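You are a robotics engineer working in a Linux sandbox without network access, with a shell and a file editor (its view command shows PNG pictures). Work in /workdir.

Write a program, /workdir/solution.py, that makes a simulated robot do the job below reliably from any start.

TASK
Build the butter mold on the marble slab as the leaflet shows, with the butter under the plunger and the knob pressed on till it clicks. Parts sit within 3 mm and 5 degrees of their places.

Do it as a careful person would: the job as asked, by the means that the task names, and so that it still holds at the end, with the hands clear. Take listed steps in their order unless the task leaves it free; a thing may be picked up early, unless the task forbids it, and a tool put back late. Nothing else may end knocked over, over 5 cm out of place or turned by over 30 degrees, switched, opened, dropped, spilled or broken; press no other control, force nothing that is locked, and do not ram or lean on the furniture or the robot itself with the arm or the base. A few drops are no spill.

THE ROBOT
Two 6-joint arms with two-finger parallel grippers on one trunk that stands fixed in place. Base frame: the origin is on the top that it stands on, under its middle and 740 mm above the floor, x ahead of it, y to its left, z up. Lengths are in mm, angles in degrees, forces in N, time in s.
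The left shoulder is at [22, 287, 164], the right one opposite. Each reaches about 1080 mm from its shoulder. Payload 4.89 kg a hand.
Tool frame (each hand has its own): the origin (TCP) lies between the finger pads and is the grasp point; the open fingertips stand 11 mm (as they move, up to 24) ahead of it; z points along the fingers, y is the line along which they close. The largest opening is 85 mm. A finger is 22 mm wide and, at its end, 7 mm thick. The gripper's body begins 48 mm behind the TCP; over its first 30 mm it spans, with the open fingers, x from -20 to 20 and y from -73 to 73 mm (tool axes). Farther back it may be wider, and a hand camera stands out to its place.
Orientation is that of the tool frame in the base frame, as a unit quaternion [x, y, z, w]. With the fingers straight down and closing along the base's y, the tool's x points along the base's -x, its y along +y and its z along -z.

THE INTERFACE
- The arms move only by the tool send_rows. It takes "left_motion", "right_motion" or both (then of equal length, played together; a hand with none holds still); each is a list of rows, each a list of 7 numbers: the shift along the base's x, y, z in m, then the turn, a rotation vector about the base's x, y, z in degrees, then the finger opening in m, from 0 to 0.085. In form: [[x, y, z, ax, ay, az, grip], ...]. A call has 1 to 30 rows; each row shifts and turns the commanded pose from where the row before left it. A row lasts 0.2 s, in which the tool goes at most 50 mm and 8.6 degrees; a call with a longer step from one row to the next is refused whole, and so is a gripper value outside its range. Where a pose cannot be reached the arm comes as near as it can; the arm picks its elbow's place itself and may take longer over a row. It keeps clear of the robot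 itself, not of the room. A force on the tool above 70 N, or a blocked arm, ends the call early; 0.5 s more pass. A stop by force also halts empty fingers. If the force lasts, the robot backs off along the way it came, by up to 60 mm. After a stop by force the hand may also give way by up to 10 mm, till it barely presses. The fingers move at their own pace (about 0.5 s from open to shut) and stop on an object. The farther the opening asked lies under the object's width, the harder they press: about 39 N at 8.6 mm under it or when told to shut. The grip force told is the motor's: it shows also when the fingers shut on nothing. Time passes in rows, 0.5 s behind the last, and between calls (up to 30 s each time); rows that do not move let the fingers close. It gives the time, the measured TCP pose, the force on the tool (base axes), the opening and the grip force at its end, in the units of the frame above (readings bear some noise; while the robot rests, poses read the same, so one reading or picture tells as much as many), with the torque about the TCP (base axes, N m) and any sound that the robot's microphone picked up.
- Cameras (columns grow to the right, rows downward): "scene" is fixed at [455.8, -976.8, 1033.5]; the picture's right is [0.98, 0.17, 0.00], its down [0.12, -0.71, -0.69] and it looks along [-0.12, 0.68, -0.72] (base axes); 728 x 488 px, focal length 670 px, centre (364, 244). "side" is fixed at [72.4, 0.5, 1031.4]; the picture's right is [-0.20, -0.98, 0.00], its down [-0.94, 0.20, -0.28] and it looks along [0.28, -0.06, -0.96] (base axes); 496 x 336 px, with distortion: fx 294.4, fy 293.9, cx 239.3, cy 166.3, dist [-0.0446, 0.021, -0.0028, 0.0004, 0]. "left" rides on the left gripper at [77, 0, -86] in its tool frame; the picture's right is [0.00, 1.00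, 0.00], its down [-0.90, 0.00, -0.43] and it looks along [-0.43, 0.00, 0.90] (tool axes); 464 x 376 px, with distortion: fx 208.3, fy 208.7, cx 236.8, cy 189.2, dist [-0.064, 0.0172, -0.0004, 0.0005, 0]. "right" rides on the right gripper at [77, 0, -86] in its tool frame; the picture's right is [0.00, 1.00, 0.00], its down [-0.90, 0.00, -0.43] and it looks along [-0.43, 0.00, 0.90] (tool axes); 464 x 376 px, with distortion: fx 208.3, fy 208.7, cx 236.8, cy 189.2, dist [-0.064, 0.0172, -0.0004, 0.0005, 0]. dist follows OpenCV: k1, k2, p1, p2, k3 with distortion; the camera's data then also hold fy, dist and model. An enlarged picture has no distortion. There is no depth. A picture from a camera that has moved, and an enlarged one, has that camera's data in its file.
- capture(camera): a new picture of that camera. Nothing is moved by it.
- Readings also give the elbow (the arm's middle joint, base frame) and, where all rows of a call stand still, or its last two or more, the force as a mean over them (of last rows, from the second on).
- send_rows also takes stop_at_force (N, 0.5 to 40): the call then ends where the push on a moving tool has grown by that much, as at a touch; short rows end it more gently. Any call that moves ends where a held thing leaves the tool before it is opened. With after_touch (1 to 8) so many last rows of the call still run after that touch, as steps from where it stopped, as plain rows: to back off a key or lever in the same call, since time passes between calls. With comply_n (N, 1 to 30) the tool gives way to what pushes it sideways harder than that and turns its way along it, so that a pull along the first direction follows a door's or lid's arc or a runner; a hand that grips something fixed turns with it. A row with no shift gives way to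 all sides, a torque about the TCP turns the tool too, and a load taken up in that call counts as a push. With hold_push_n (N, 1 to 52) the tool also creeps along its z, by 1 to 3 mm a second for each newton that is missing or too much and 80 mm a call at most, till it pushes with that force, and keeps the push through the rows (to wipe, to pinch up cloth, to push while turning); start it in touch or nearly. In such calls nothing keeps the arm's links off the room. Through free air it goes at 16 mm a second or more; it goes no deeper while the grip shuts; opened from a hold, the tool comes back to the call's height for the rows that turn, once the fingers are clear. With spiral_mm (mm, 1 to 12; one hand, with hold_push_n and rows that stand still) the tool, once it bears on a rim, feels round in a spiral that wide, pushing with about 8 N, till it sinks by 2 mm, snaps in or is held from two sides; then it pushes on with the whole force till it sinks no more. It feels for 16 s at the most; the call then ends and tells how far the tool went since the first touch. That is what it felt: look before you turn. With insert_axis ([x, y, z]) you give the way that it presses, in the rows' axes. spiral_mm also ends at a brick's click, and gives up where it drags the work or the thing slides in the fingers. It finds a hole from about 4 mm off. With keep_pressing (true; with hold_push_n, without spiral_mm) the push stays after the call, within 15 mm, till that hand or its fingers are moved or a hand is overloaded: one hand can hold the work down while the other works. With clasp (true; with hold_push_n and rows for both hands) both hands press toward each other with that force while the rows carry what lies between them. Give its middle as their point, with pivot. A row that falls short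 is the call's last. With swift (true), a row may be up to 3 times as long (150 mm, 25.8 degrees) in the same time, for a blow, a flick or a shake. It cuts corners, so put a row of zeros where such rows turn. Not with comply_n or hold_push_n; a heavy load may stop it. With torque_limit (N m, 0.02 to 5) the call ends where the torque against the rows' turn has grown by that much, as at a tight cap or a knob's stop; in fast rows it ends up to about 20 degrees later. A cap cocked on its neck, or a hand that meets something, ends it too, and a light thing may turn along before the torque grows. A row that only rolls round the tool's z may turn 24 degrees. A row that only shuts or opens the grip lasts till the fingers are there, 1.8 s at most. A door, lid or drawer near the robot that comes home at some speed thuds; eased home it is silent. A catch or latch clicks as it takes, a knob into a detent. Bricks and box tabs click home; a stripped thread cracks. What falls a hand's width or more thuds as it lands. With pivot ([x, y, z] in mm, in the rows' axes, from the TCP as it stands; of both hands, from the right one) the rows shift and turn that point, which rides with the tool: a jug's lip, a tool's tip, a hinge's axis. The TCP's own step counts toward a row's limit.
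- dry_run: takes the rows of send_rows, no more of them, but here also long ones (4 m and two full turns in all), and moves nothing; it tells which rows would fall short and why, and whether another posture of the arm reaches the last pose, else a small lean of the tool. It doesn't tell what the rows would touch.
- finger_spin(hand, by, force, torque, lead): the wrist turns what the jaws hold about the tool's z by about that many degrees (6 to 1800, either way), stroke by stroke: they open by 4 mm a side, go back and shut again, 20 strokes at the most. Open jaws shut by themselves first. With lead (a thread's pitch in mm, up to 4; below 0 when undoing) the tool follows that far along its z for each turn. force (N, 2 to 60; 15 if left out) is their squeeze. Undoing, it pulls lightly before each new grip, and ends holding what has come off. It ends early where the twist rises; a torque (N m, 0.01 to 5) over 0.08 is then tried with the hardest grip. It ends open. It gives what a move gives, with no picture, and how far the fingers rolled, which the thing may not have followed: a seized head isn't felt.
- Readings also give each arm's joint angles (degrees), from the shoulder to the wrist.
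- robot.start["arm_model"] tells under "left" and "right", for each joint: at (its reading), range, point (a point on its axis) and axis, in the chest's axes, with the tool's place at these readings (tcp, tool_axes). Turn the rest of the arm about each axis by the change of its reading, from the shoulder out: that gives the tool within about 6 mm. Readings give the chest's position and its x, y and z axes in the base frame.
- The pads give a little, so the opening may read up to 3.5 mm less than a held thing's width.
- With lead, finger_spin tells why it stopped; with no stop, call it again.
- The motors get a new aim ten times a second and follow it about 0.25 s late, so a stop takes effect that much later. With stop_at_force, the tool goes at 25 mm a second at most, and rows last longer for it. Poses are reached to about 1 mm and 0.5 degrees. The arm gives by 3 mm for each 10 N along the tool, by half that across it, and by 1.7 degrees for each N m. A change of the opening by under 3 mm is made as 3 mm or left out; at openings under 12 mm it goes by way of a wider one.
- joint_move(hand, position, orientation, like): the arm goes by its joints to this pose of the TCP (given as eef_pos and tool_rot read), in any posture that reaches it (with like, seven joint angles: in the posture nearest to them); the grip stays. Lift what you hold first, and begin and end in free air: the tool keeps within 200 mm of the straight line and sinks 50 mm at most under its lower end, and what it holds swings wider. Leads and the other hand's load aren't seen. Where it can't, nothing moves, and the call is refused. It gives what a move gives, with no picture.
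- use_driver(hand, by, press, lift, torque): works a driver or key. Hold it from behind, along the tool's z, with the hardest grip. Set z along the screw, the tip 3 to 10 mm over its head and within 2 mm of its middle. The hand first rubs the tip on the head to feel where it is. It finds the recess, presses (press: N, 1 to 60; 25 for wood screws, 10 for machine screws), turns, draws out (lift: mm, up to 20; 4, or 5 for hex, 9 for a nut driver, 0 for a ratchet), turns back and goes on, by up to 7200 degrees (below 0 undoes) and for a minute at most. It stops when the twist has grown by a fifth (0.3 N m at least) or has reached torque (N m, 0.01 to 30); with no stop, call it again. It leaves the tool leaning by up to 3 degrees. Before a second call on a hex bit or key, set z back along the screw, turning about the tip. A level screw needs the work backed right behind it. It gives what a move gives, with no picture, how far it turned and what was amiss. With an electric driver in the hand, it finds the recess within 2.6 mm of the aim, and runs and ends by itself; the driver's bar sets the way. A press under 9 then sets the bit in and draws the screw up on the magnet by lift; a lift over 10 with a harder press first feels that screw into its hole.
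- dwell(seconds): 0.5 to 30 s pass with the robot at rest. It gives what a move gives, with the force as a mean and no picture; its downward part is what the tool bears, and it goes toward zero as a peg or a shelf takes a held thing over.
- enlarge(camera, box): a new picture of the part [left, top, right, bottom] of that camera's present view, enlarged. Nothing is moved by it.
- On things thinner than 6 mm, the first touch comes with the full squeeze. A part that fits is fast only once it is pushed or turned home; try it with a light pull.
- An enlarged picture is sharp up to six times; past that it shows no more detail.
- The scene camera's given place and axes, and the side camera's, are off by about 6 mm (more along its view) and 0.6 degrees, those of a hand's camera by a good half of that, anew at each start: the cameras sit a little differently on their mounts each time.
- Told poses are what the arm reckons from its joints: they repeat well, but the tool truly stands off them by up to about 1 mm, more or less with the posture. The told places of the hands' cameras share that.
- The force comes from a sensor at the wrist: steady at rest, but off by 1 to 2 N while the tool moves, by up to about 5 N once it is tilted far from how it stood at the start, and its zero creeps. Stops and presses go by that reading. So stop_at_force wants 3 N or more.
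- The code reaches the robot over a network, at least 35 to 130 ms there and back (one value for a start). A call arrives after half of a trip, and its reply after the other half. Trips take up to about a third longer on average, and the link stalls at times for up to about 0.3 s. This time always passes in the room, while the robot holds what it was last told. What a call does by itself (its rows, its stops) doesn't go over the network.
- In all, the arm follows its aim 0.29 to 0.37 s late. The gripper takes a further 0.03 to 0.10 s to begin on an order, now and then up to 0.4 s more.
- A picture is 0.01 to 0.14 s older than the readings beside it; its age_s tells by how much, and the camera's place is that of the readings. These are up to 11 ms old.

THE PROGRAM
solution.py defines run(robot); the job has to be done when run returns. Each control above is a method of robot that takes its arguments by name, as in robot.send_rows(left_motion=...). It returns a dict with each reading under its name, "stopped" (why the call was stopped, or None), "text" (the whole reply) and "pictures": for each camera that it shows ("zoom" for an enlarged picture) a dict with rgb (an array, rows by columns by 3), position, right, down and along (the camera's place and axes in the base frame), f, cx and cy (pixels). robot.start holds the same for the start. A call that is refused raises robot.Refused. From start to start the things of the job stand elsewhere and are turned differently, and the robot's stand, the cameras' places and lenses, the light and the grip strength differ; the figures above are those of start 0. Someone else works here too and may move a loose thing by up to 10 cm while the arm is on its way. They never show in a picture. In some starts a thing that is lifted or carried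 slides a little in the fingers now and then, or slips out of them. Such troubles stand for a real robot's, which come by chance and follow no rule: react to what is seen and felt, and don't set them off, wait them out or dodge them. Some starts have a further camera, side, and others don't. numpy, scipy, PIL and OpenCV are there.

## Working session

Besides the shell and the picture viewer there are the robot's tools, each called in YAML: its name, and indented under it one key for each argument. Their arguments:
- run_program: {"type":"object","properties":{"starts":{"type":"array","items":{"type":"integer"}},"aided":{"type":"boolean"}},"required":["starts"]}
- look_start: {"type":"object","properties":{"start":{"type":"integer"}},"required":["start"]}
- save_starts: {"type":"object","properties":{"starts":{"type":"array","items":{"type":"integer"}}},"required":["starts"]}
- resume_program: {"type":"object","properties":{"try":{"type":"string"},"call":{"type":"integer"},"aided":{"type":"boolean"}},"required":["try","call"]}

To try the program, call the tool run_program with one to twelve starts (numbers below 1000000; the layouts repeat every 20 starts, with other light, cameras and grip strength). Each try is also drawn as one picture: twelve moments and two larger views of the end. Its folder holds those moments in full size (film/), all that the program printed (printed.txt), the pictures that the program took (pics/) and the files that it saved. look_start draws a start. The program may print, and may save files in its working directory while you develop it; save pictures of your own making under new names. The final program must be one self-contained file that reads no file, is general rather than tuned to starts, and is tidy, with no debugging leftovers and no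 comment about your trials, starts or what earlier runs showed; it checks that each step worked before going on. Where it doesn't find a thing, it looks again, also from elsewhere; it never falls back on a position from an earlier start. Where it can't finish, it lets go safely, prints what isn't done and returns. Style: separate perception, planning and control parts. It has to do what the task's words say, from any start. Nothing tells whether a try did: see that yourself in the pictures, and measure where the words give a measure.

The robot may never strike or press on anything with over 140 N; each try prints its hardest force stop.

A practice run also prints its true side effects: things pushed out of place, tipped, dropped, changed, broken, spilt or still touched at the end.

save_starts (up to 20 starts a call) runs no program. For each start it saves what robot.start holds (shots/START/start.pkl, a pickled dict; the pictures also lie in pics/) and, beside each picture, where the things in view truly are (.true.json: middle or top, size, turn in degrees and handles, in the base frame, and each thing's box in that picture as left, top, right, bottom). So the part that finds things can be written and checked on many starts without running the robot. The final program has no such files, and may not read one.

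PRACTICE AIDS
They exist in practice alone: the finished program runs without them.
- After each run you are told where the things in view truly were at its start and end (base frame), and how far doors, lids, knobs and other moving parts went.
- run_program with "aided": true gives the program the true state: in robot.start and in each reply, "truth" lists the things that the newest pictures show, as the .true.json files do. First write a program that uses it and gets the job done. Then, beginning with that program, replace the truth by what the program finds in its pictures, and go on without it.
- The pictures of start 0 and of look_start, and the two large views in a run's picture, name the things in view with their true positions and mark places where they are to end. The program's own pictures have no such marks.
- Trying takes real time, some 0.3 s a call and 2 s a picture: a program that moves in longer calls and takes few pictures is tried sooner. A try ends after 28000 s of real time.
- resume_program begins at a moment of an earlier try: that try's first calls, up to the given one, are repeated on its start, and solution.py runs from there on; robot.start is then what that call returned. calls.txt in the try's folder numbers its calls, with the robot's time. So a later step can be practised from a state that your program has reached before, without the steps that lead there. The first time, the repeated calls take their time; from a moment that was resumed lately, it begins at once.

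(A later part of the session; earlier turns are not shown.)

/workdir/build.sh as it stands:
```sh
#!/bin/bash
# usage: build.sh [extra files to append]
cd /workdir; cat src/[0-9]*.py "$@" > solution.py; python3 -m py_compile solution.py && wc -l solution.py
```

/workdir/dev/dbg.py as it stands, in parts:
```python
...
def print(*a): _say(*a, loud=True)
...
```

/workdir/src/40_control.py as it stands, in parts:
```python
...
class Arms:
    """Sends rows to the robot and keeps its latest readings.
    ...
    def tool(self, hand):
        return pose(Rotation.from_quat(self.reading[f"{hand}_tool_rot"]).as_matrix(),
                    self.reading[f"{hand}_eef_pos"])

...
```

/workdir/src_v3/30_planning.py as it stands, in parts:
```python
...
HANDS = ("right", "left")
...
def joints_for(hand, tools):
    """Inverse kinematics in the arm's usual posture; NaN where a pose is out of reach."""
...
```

run_program:
  starts: [60,61,62,63,64,65,66,67,68,69]

```text
start 60: the program ran to its end; ended at 1027 s after 434 calls; force stops 0; side effects: none; picture: runs/033_start60/film.png
truly, at the start (base frame, mm): marble slab middle [317.0, -57.0, 14.0], turned -92.0 degrees; long mold board middle [437.0, 214.0, 38.0], turned -93.0 degrees; short mold board middle [383.0, 217.0, 42.0], turned -93.0 degrees; long mold board middle [329.0, 220.0, 38.0], turned -93.0 degrees; short mold board middle [276.0, 223.0, 42.0], turned -93.0 degrees; cold butter block middle [420.0, -265.0, 23.0], turned 19.0 degrees; butter plunger middle [449.0, -412.0, 39.0], turned 28.0 degrees; mold yoke middle [207.0, -354.0, 13.0], turned 122.0 degrees; plunger knob middle [322.0, -252.0, 26.0], turned -88.0 degrees; butter mold leaflet middle [597.0, -40.0, 133.0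], turned -90.0 degrees; green rack board middle [356.0, 219.0, 10.0], turned -93.0 degrees; green parts board middle [325.0, -297.0, 9.0], turned -88.0 degrees; notebook middle [581.0, -550.0, 7.0], turned -86.0 degrees; ball of twine middle [626.0, 510.0, 35.0], turned -160.0 degrees
truly, at the end (base frame, mm): marble slab middle [317.0, -57.0, 14.0], turned -92.0 degrees; long mold board middle [285.0, -56.0, 50.0], turned -92.0 degrees; short mold board middle [319.0, -7.0, 62.0], turned -2.0 degrees; long mold board middle [349.0, -59.0, 50.0], turned -92.0 degrees; short mold board middle [315.0, -108.0, 62.0], turned -2.0 degrees; cold butter block middle [318.0, -58.0, 43.0], turned 88.0 degrees; butter plunger middle [318.0, -57.0, 92.0], turned 88.0 degrees; mold yoke middle [317.0, -57.0, 86.0], turned -92.0 degrees; plunger knob middle [318.0, -57.0, 133.0], turned -50.0 degrees; green parts board middle [325.0, -297.0, 9.0], turned -88.0 degrees; green rack board middle [355.0, 219.0, 10.0], turned -93.0 degrees; butter mold leaflet middle [597.0, -40.0, 133.0], turned -90.0 degrees
[139   276] Trying again: the left hand was stopped on its way.
[139   276] Trying again: the short board slipped out of the fingers.
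[163   330] Trying again: the short board is not to be seen in the fingers.
[168   344] Trying again: the short board is not to be seen in the fingers.
[171   358] Trying again: the right hand was stopped on its way.
[171   358] Trying again: the short board slipped out of the fingers.
[235   526] Trying again: the short board had to be slid into the clear.
[434  1027] The butter mold is built.
[434  1027] END built 8

start 61: the program ran to its end; ended at 714 s after 339 calls; force stops 0; side effects: none; picture: runs/033_start61/film.png
truly, at the start (base frame, mm): marble slab middle [281.0, 60.0, 14.0], turned -97.0 degrees; long mold board middle [379.0, 349.0, 38.0], turned -84.0 degrees; short mold board middle [326.0, 344.0, 42.0], turned -84.0 degrees; long mold board middle [272.0, 338.0, 38.0], turned -84.0 degrees; short mold board middle [218.0, 333.0, 42.0], turned -84.0 degrees; cold butter block middle [345.0, -165.0, 23.0], turned -179.0 degrees; butter plunger middle [393.0, -273.0, 40.0], turned -7.0 degrees; mold yoke middle [184.0, -288.0, 14.0], turned 160.0 degrees; plunger knob middle [356.0, -89.0, 26.0], turned 151.0 degrees; butter mold leaflet middle [536.0, 93.0, 133.0], turned -90.0 degrees; green rack board middle [299.0, 341.0, 10.0], turned -84.0 degrees; ball of twine middle [576.0, 610.0, 35.0], turned -160.0 degrees; green parts board middle [266.0, -188.0, 9.0], turned -90.0 degrees
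truly, at the end (base frame, mm): marble slab middle [281.0, 60.0, 14.0], turned -97.0 degrees; long mold board middle [249.0, 64.0, 50.0], turned 84.0 degrees; short mold board middle [287.0, 110.0, 62.0], turned 173.0 degrees; long mold board middle [313.0, 57.0, 50.0], turned 84.0 degrees; short mold board middle [276.0, 10.0, 62.0], turned 174.0 degrees; cold butter block middle [280.0, 60.0, 43.0], turned -96.0 degrees; butter plunger middle [282.0, 61.0, 92.0], turned 84.0 degrees; mold yoke middle [282.0, 60.0, 86.0], turned 84.0 degrees; plunger knob middle [282.0, 61.0, 133.0], turned 175.0 degrees; green rack board middle [295.0, 340.0, 10.0], turned -84.0 degrees; green parts board middle [266.0, -188.0, 9.0], turned -90.0 degrees; butter mold leaflet middle [536.0, 93.0, 133.0], turned -90.0 degrees
[339   714] The butter mold is built.
[339   714] END built 8

start 62: the program ran to its end; ended at 802 s after 364 calls; force stops 0; side effects: none; picture: runs/033_start62/film.png
truly, at the start (base frame, mm): marble slab middle [255.0, 94.0, 14.0], turned -89.0 degrees; long mold board middle [365.0, 310.0, 38.0], turned -96.0 degrees; short mold board middle [312.0, 315.0, 42.0], turned -96.0 degrees; long mold board middle [258.0, 321.0, 38.0], turned -96.0 degrees; short mold board middle [204.0, 326.0, 42.0], turned -96.0 degrees; cold butter block middle [343.0, -204.0, 23.0], turned -17.0 degrees; butter plunger middle [299.0, -295.0, 41.0], turned 103.0 degrees; mold yoke middle [173.0, -149.0, 24.0], turned 90.0 degrees; plunger knob middle [261.0, -143.0, 26.0], turned -154.0 degrees; butter mold leaflet middle [539.0, 111.0, 133.0], turned -87.0 degrees; green rack board middle [285.0, 318.0, 10.0], turned -96.0 degrees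; ball of twine middle [576.0, 610.0, 35.0], turned -160.0 degrees; green parts board middle [267.0, -172.0, 9.0], turned -100.0 degrees
truly, at the end (base frame, mm): marble slab middle [255.0, 94.0, 14.0], turned -89.0 degrees; long mold board middle [223.0, 93.0, 50.0], turned 92.0 degrees; short mold board middle [254.0, 144.0, 62.0], turned -179.0 degrees; long mold board middle [288.0, 95.0, 50.0], turned 91.0 degrees; short mold board middle [257.0, 44.0, 62.0], turned 1.0 degrees; cold butter block middle [255.0, 93.0, 43.0], turned 90.0 degrees; butter plunger middle [256.0, 95.0, 92.0], turned 91.0 degrees; mold yoke middle [256.0, 95.0, 86.0], turned 91.0 degrees; plunger knob middle [256.0, 95.0, 133.0], turned -112.0 degrees; green rack board middle [287.0, 318.0, 10.0], turned -96.0 degrees; green parts board middle [267.0, -172.0, 9.0], turned -100.0 degrees; butter mold leaflet middle [539.0, 111.0, 133.0], turned -87.0 degrees
[197   399] Trying again: the short board has slid in the fingers.
[236   492] Trying again: the butter has slid in the fingers.
[364   802] The butter mold is built.
[364   802] END built 8

start 63: the program ran to its end; ended at 997 s after 453 calls; force stops 0; side effects: none; picture: runs/033_start63/film.png
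truly, at the start (base frame, mm): marble slab middle [315.0, 25.0, 14.0], turned -78.0 degrees; long mold board middle [417.0, 270.0, 38.0], turned -101.0 degrees; short mold board middle [364.0, 280.0, 42.0], turned -101.0 degrees; long mold board middle [311.0, 290.0, 38.0], turned -101.0 degrees; short mold board middle [258.0, 300.0, 42.0], turned -101.0 degrees; cold butter block middle [392.0, -166.0, 23.0], turned -78.0 degrees; butter plunger middle [365.0, -339.0, 42.0], turned 140.0 degrees; mold yoke middle [204.0, -284.0, 16.0], turned -33.0 degrees; plunger knob middle [234.0, -145.0, 26.0], turned -14.0 degrees; butter mold leaflet middle [591.0, -28.0, 133.0], turned -90.0 degrees; ball of twine middle [626.0, 560.0, 35.0], turned -160.0 degrees; green parts board middle [335.0, -234.0, 9.0], turned -78.0 degrees; green rack board middle [337.0, 285.0, 10.0], turned -101.0 degrees; notebook middle [581.0, -500.0, 7.0], turned -86.0 degrees
truly, at the end (base frame, mm): marble slab middle [315.0, 25.0, 14.0], turned -78.0 degrees; long mold board middle [284.0, 18.0, 50.0], turned 102.0 degrees; short mold board middle [305.0, 74.0, 62.0], turned -168.0 degrees; long mold board middle [347.0, 31.0, 50.0], turned 102.0 degrees; short mold board middle [326.0, -24.0, 62.0], turned -168.0 degrees; cold butter block middle [315.0, 24.0, 43.0], turned -75.0 degrees; butter plunger middle [317.0, 26.0, 92.0], turned -78.0 degrees; mold yoke middle [316.0, 25.0, 86.0], turned -78.0 degrees; plunger knob middle [317.0, 26.0, 133.0], turned -5.0 degrees; green parts board middle [335.0, -234.0, 9.0], turned -78.0 degrees; green rack board middle [338.0, 285.0, 10.0], turned -101.0 degrees; butter mold leaflet middle [591.0, -28.0, 133.0], turned -90.0 degrees
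[170   349] Trying again: the short board is not to be seen in the fingers.
[175   365] Trying again: the short board has slid in the fingers.
[209   446] Trying again: the right hand was stopped on its way.
[209   446] Trying again: the butter slipped out of the fingers.
[227   484] Trying again: the right hand was stopped on its way.
[227   484] Trying again: the butter slipped out of the fingers.
[249   532] Trying again: the butter has slid in the fingers.
[349   778] Trying again: the right hand was stopped on its way.
[349   778] Trying again: the yoke slipped out of the fingers.
[367   821] Trying again: the right hand was stopped on its way.
[367   821] Trying again: the yoke slipped out of the fingers.
[378   834] Trying again: there is no free way for the right hand.
[453   997] The butter mold is built.
[453   997] END built 8

start 64: the program ran to its end; ended at 759 s after 374 calls; force stops 0; side effects: none; picture: runs/033_start64/film.png
truly, at the start (base frame, mm): marble slab middle [259.0, 60.0, 14.0], turned -94.0 degrees; long mold board middle [368.0, 332.0, 38.0], turned -92.0 degrees; short mold board middle [314.0, 334.0, 42.0], turned -92.0 degrees; long mold board middle [260.0, 335.0, 38.0], turned -92.0 degrees; short mold board middle [206.0, 337.0, 42.0], turned -92.0 degrees; cold butter block middle [359.0, -193.0, 23.0], turned 56.0 degrees; butter plunger middle [394.0, -291.0, 42.0], turned -2.0 degrees; mold yoke middle [195.0, -170.0, 22.0], turned -13.0 degrees; plunger knob middle [257.0, -69.0, 17.0], turned -41.0 degrees; butter mold leaflet middle [545.0, 30.0, 133.0], turned -86.0 degrees; green rack board middle [287.0, 334.0, 10.0], turned -92.0 degrees; ball of twine middle [576.0, 610.0, 35.0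], turned -160.0 degrees; green parts board middle [303.0, -194.0, 9.0], turned -88.0 degrees
truly, at the end (base frame, mm): marble slab middle [259.0, 60.0, 14.0], turned -94.0 degrees; long mold board middle [227.0, 62.0, 50.0], turned 86.0 degrees; short mold board middle [263.0, 109.0, 62.0], turned 176.0 degrees; long mold board middle [291.0, 57.0, 50.0], turned -94.0 degrees; short mold board middle [255.0, 10.0, 62.0], turned -4.0 degrees; cold butter block middle [259.0, 60.0, 43.0], turned 86.0 degrees; butter plunger middle [259.0, 60.0, 92.0], turned 86.0 degrees; mold yoke middle [259.0, 60.0, 86.0], turned 86.0 degrees; plunger knob middle [259.0, 60.0, 133.0], turned -19.0 degrees; green rack board middle [287.0, 334.0, 10.0], turned -92.0 degrees; green parts board middle [303.0, -194.0, 9.0], turned -88.0 degrees
[224   441] Trying again: the butter has slid in the fingers.
[234   467] Trying again: the butter has slid in the fingers.
[374   759] The butter mold is built.
[374   759] END built 8

start 65: the program ran to its end; ended at 750 s after 345 calls; force stops 0; side effects: none; picture: runs/033_start65/film.png
truly, at the start (base frame, mm): marble slab middle [325.0, 61.0, 14.0], turned -83.0 degrees; long mold board middle [430.0, 337.0, 38.0], turned -92.0 degrees; short mold board middle [376.0, 339.0, 42.0], turned -92.0 degrees; long mold board middle [322.0, 340.0, 38.0], turned -92.0 degrees; short mold board middle [268.0, 341.0, 42.0], turned -92.0 degrees; cold butter block middle [427.0, -167.0, 23.0], turned -39.0 degrees; butter plunger middle [442.0, -292.0, 42.0], turned 77.0 degrees; mold yoke middle [240.0, -273.0, 14.0], turned -74.0 degrees; plunger knob middle [294.0, -120.0, 26.0], turned 36.0 degrees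; butter mold leaflet middle [595.0, 65.0, 133.0], turned -89.0 degrees; green rack board middle [349.0, 339.0, 10.0], turned -92.0 degrees; green parts board middle [346.0, -195.0, 9.0], turned -90.0 degrees; ball of twine middle [626.0, 610.0, 35.0], turned -160.0 degrees
truly, at the end (base frame, mm): marble slab middle [325.0, 61.0, 14.0], turned -83.0 degrees; long mold board middle [294.0, 58.0, 50.0], turned 97.0 degrees; short mold board middle [319.0, 111.0, 62.0], turned -173.0 degrees; long mold board middle [357.0, 65.0, 50.0], turned 97.0 degrees; short mold board middle [332.0, 12.0, 62.0], turned -173.0 degrees; cold butter block middle [325.0, 61.0, 43.0], turned 97.0 degrees; butter plunger middle [326.0, 61.0, 92.0], turned 97.0 degrees; mold yoke middle [326.0, 62.0, 86.0], turned -83.0 degrees; plunger knob middle [326.0, 61.0, 133.0], turned 63.0 degrees; green rack board middle [349.0, 339.0, 10.0], turned -92.0 degrees; green parts board middle [346.0, -195.0, 9.0], turned -90.0 degrees
[345   750] The butter mold is built.
[345   750] END built 8

start 66: the program ran to its end; ended at 719 s after 339 calls; force stops 0; side effects: none; picture: runs/033_start66/film.png
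truly, at the start (base frame, mm): marble slab middle [287.0, 89.0, 14.0], turned -85.0 degrees; long mold board middle [360.0, 310.0, 38.0], turned -92.0 degrees; short mold board middle [306.0, 312.0, 42.0], turned -92.0 degrees; long mold board middle [252.0, 313.0, 38.0], turned -92.0 degrees; short mold board middle [198.0, 315.0, 42.0], turned -92.0 degrees; cold butter block middle [366.0, -145.0, 23.0], turned 121.0 degrees; butter plunger middle [282.0, -315.0, 42.0], turned -105.0 degrees; mold yoke middle [120.0, -161.0, 6.0], turned -121.0 degrees; plunger knob middle [276.0, -170.0, 26.0], turned -102.0 degrees; butter mold leaflet middle [538.0, 80.0, 133.0], turned -90.0 degrees; green rack board middle [279.0, 312.0, 10.0], turned -92.0 degrees; green parts board middle [269.0, -214.0, 9.0], turned -102.0 degrees; ball of twine middle [576.0, 610.0, 35.0], turned -160.0 degrees; notebook middle [531.0, -450.0, 7.0], turned -86.0 degrees
truly, at the end (base frame, mm): marble slab middle [287.0, 89.0, 14.0], turned -85.0 degrees; long mold board middle [256.0, 86.0, 50.0], turned 95.0 degrees; short mold board middle [283.0, 139.0, 62.0], turned -175.0 degrees; long mold board middle [319.0, 91.0, 50.0], turned 95.0 degrees; short mold board middle [292.0, 38.0, 62.0], turned 5.0 degrees; cold butter block middle [289.0, 89.0, 43.0], turned -83.0 degrees; butter plunger middle [288.0, 90.0, 92.0], turned -85.0 degrees; mold yoke middle [288.0, 89.0, 86.0], turned -85.0 degrees; plunger knob middle [288.0, 90.0, 133.0], turned -76.0 degrees; green rack board middle [275.0, 313.0, 10.0], turned -92.0 degrees; green parts board middle [269.0, -214.0, 9.0], turned -102.0 degrees; butter mold leaflet middle [538.0, 80.0, 133.0], turned -90.0 degrees
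[169   333] gone ['short board'] # 44
[339   719] The butter mold is built.
[339   719] END built 8

start 67: the program ran to its end; ended at 738 s after 340 calls; force stops 0; side effects: none; picture: runs/033_start67/film.png
truly, at the start (base frame, mm): marble slab middle [256.0, 18.0, 14.0], turned -108.0 degrees; long mold board middle [391.0, 289.0, 38.0], turned -90.0 degrees; short mold board middle [337.0, 290.0, 42.0], turned -90.0 degrees; long mold board middle [283.0, 290.0, 38.0], turned -90.0 degrees; short mold board middle [229.0, 290.0, 42.0], turned -90.0 degrees; cold butter block middle [398.0, -152.0, 23.0], turned 100.0 degrees; butter plunger middle [321.0, -339.0, 42.0], turned -92.0 degrees; mold yoke middle [138.0, -242.0, 6.0], turned 71.0 degrees; plunger knob middle [288.0, -229.0, 26.0], turned -101.0 degrees; butter mold leaflet middle [554.0, 27.0, 133.0], turned -91.0 degrees; green parts board middle [296.0, -245.0, 9.0], turned -90.0 degrees; green rack board middle [310.0, 290.0, 10.0], turned -90.0 degrees; notebook middle [531.0, -500.0, 7.0], turned -86.0 degrees
truly, at the end (base frame, mm): marble slab middle [256.0, 18.0, 14.0], turned -108.0 degrees; long mold board middle [226.0, 28.0, 50.0], turned 72.0 degrees; short mold board middle [272.0, 65.0, 62.0], turned 162.0 degrees; long mold board middle [287.0, 8.0, 50.0], turned 72.0 degrees; short mold board middle [240.0, -30.0, 62.0], turned 163.0 degrees; cold butter block middle [256.0, 18.0, 43.0], turned 73.0 degrees; butter plunger middle [257.0, 18.0, 92.0], turned -108.0 degrees; mold yoke middle [257.0, 18.0, 86.0], turned 72.0 degrees; plunger knob middle [257.0, 18.0, 133.0], turned -76.0 degrees; green parts board middle [296.0, -245.0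, 9.0], turned -90.0 degrees; green rack board middle [310.0, 290.0, 10.0], turned -91.0 degrees
[340   738] The butter mold is built.
[340   738] END built 8

start 68: the program ran to its end; ended at 846 s after 371 calls; force stops 0; side effects: none; picture: runs/033_start68/film.png
truly, at the start (base frame, mm): marble slab middle [270.0, 83.0, 14.0], turned -95.0 degrees; long mold board middle [377.0, 319.0, 38.0], turned -98.0 degrees; short mold board middle [324.0, 327.0, 42.0], turned -98.0 degrees; long mold board middle [270.0, 334.0, 38.0], turned -98.0 degrees; short mold board middle [217.0, 342.0, 42.0], turned -98.0 degrees; cold butter block middle [262.0, -102.0, 22.0], turned 178.0 degrees; butter plunger middle [314.0, -278.0, 42.0], turned 134.0 degrees; mold yoke middle [121.0, -236.0, 10.0], turned -118.0 degrees; plunger knob middle [271.0, -173.0, 26.0], turned -84.0 degrees; butter mold leaflet middle [548.0, 86.0, 133.0], turned -93.0 degrees; green rack board middle [297.0, 331.0, 10.0], turned -98.0 degrees; ball of twine middle [576.0, 610.0, 35.0], turned -160.0 degrees; green parts board middle [278.0, -217.0, 9.0], turned -84.0 degrees
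truly, at the end (base frame, mm): marble slab middle [270.0, 83.0, 14.0], turned -95.0 degrees; long mold board middle [238.0, 86.0, 50.0], turned 85.0 degrees; short mold board middle [275.0, 132.0, 62.0], turned 174.0 degrees; long mold board middle [302.0, 79.0, 50.0], turned 85.0 degrees; short mold board middle [266.0, 32.0, 62.0], turned -6.0 degrees; cold butter block middle [269.0, 82.0, 43.0], turned -96.0 degrees; butter plunger middle [271.0, 82.0, 92.0], turned -95.0 degrees; mold yoke middle [270.0, 83.0, 86.0], turned 84.0 degrees; plunger knob middle [271.0, 82.0, 133.0], turned -48.0 degrees; green rack board middle [299.0, 330.0, 10.0], turned -98.0 degrees; green parts board middle [278.0, -217.0, 9.0], turned -84.0 degrees; butter mold leaflet middle [548.0, 86.0, 133.0], turned -93.0 degrees
[245   548] Trying again: the plunger has moved.
[248   553] gone ['plunger'] # 59
[270   604] Trying again: the plunger has slid in the fingers.
[277   621] Trying again: the plunger has slid in the fingers.
[295   664] Trying again: there is no free way for the left hand.
[308   692] Trying again: there is no free way for the right hand.
[371   846] The butter mold is built.
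[371   846] END built 8

start 69: the program ran to its end; ended at 799 s after 370 calls; force stops 0; side effects: none; picture: runs/033_start69/film.png
truly, at the start (base frame, mm): marble slab middle [321.0, 119.0, 14.0], turned -84.0 degrees; long mold board middle [407.0, 395.0, 38.0], turned -78.0 degrees; short mold board middle [355.0, 383.0, 42.0], turned -78.0 degrees; long mold board middle [302.0, 372.0, 38.0], turned -78.0 degrees; short mold board middle [249.0, 360.0, 42.0], turned -78.0 degrees; cold butter block middle [371.0, -106.0, 23.0], turned -81.0 degrees; butter plunger middle [389.0, -261.0, 42.0], turned -83.0 degrees; mold yoke middle [242.0, -242.0, 14.0], turned 15.0 degrees; plunger knob middle [299.0, -104.0, 26.0], turned 55.0 degrees; butter mold leaflet middle [599.0, 90.0, 133.0], turned -90.0 degrees; ball of twine middle [626.0, 660.0, 35.0], turned -160.0 degrees; green rack board middle [328.0, 378.0, 10.0], turned -78.0 degrees; green parts board middle [311.0, -172.0, 9.0], turned -81.0 degrees
truly, at the end (base frame, mm): marble slab middle [321.0, 119.0, 14.0], turned -84.0 degrees; long mold board middle [289.0, 116.0, 50.0], turned 96.0 degrees; short mold board middle [315.0, 169.0, 62.0], turned -174.0 degrees; long mold board middle [353.0, 122.0, 50.0], turned 96.0 degrees; short mold board middle [325.0, 70.0, 62.0], turned -175.0 degrees; cold butter block middle [321.0, 119.0, 43.0], turned -84.0 degrees; butter plunger middle [321.0, 120.0, 92.0], turned -84.0 degrees; mold yoke middle [161.0, 21.0, 6.0], turned 60.0 degrees; plunger knob middle [299.0, -104.0, 26.0], turned 55.0 degrees; green rack board middle [329.0, 378.0, 10.0], turned -78.0 degrees; green parts board middle [311.0, -172.0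, 9.0], turned -81.0 degrees; butter mold leaflet middle [599.0, 90.0, 133.0], turned -90.0 degrees
[ 75   134] Trying again: the long board has slid in the fingers.
[176   375] Trying again: the left hand was stopped on its way.
[176   375] Trying again: the short board slipped out of the fingers.
[297   638] Trying again: the plunger has slid in the fingers.
[305   667] Trying again: the plunger has slid in the fingers.
[341   756] Trying again: the left hand was stopped on its way.
[342   758] Trying again: the left hand did not get where it was sent.
[343   759] Trying again: the left hand did not get where it was sent.
[344   760] Trying again: the left hand did not get where it was sent.
[345   761] Trying again: the left hand did not get where it was sent.
[346   762] Trying again: the left hand did not get where it was sent.
[347   763] Trying again: the left hand did not get where it was sent.
[348   764] Trying again: the left hand did not get where it was sent.
[349   765] Trying again: the left hand did not get where it was sent.
[350   766] Trying again: the left hand did not get where it was sent.
[351   767] Trying again: the left hand did not get where it was sent.
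[352   768] Trying again: the left hand did not get where it was sent.
[352   768] Stopped: the same step went wrong too often.
[359   789] Trying again: the left hand did not get where it was sent.
[360   790] Trying again: the left hand did not get where it was sent.
[361   790] Trying again: the left hand did not get where it was sent.
[362   792] Trying again: the left hand did not get where it was sent.
[363   792] Trying again: the left hand did not get where it was sent.
[364   794] Trying again: the left hand did not get where it was sent.
[365   794] Trying again: the left hand did not get where it was sent.
[366   795] Trying again: the left hand did not get where it was sent.
[367   796] Trying again: the left hand did not get where it was sent.
[368   797] Trying again: the left hand did not get where it was sent.
[369   798] Trying again: the left hand did not get where it was sent.
[370   799] Trying again: the left hand did not get where it was sent.
[370   799] Stopped: the same step went wrong too often.
[370   799] Not done: the yoke is not in its place; the knob is not in its place; the knob is not pressed on.
[370   799] END built 6
```

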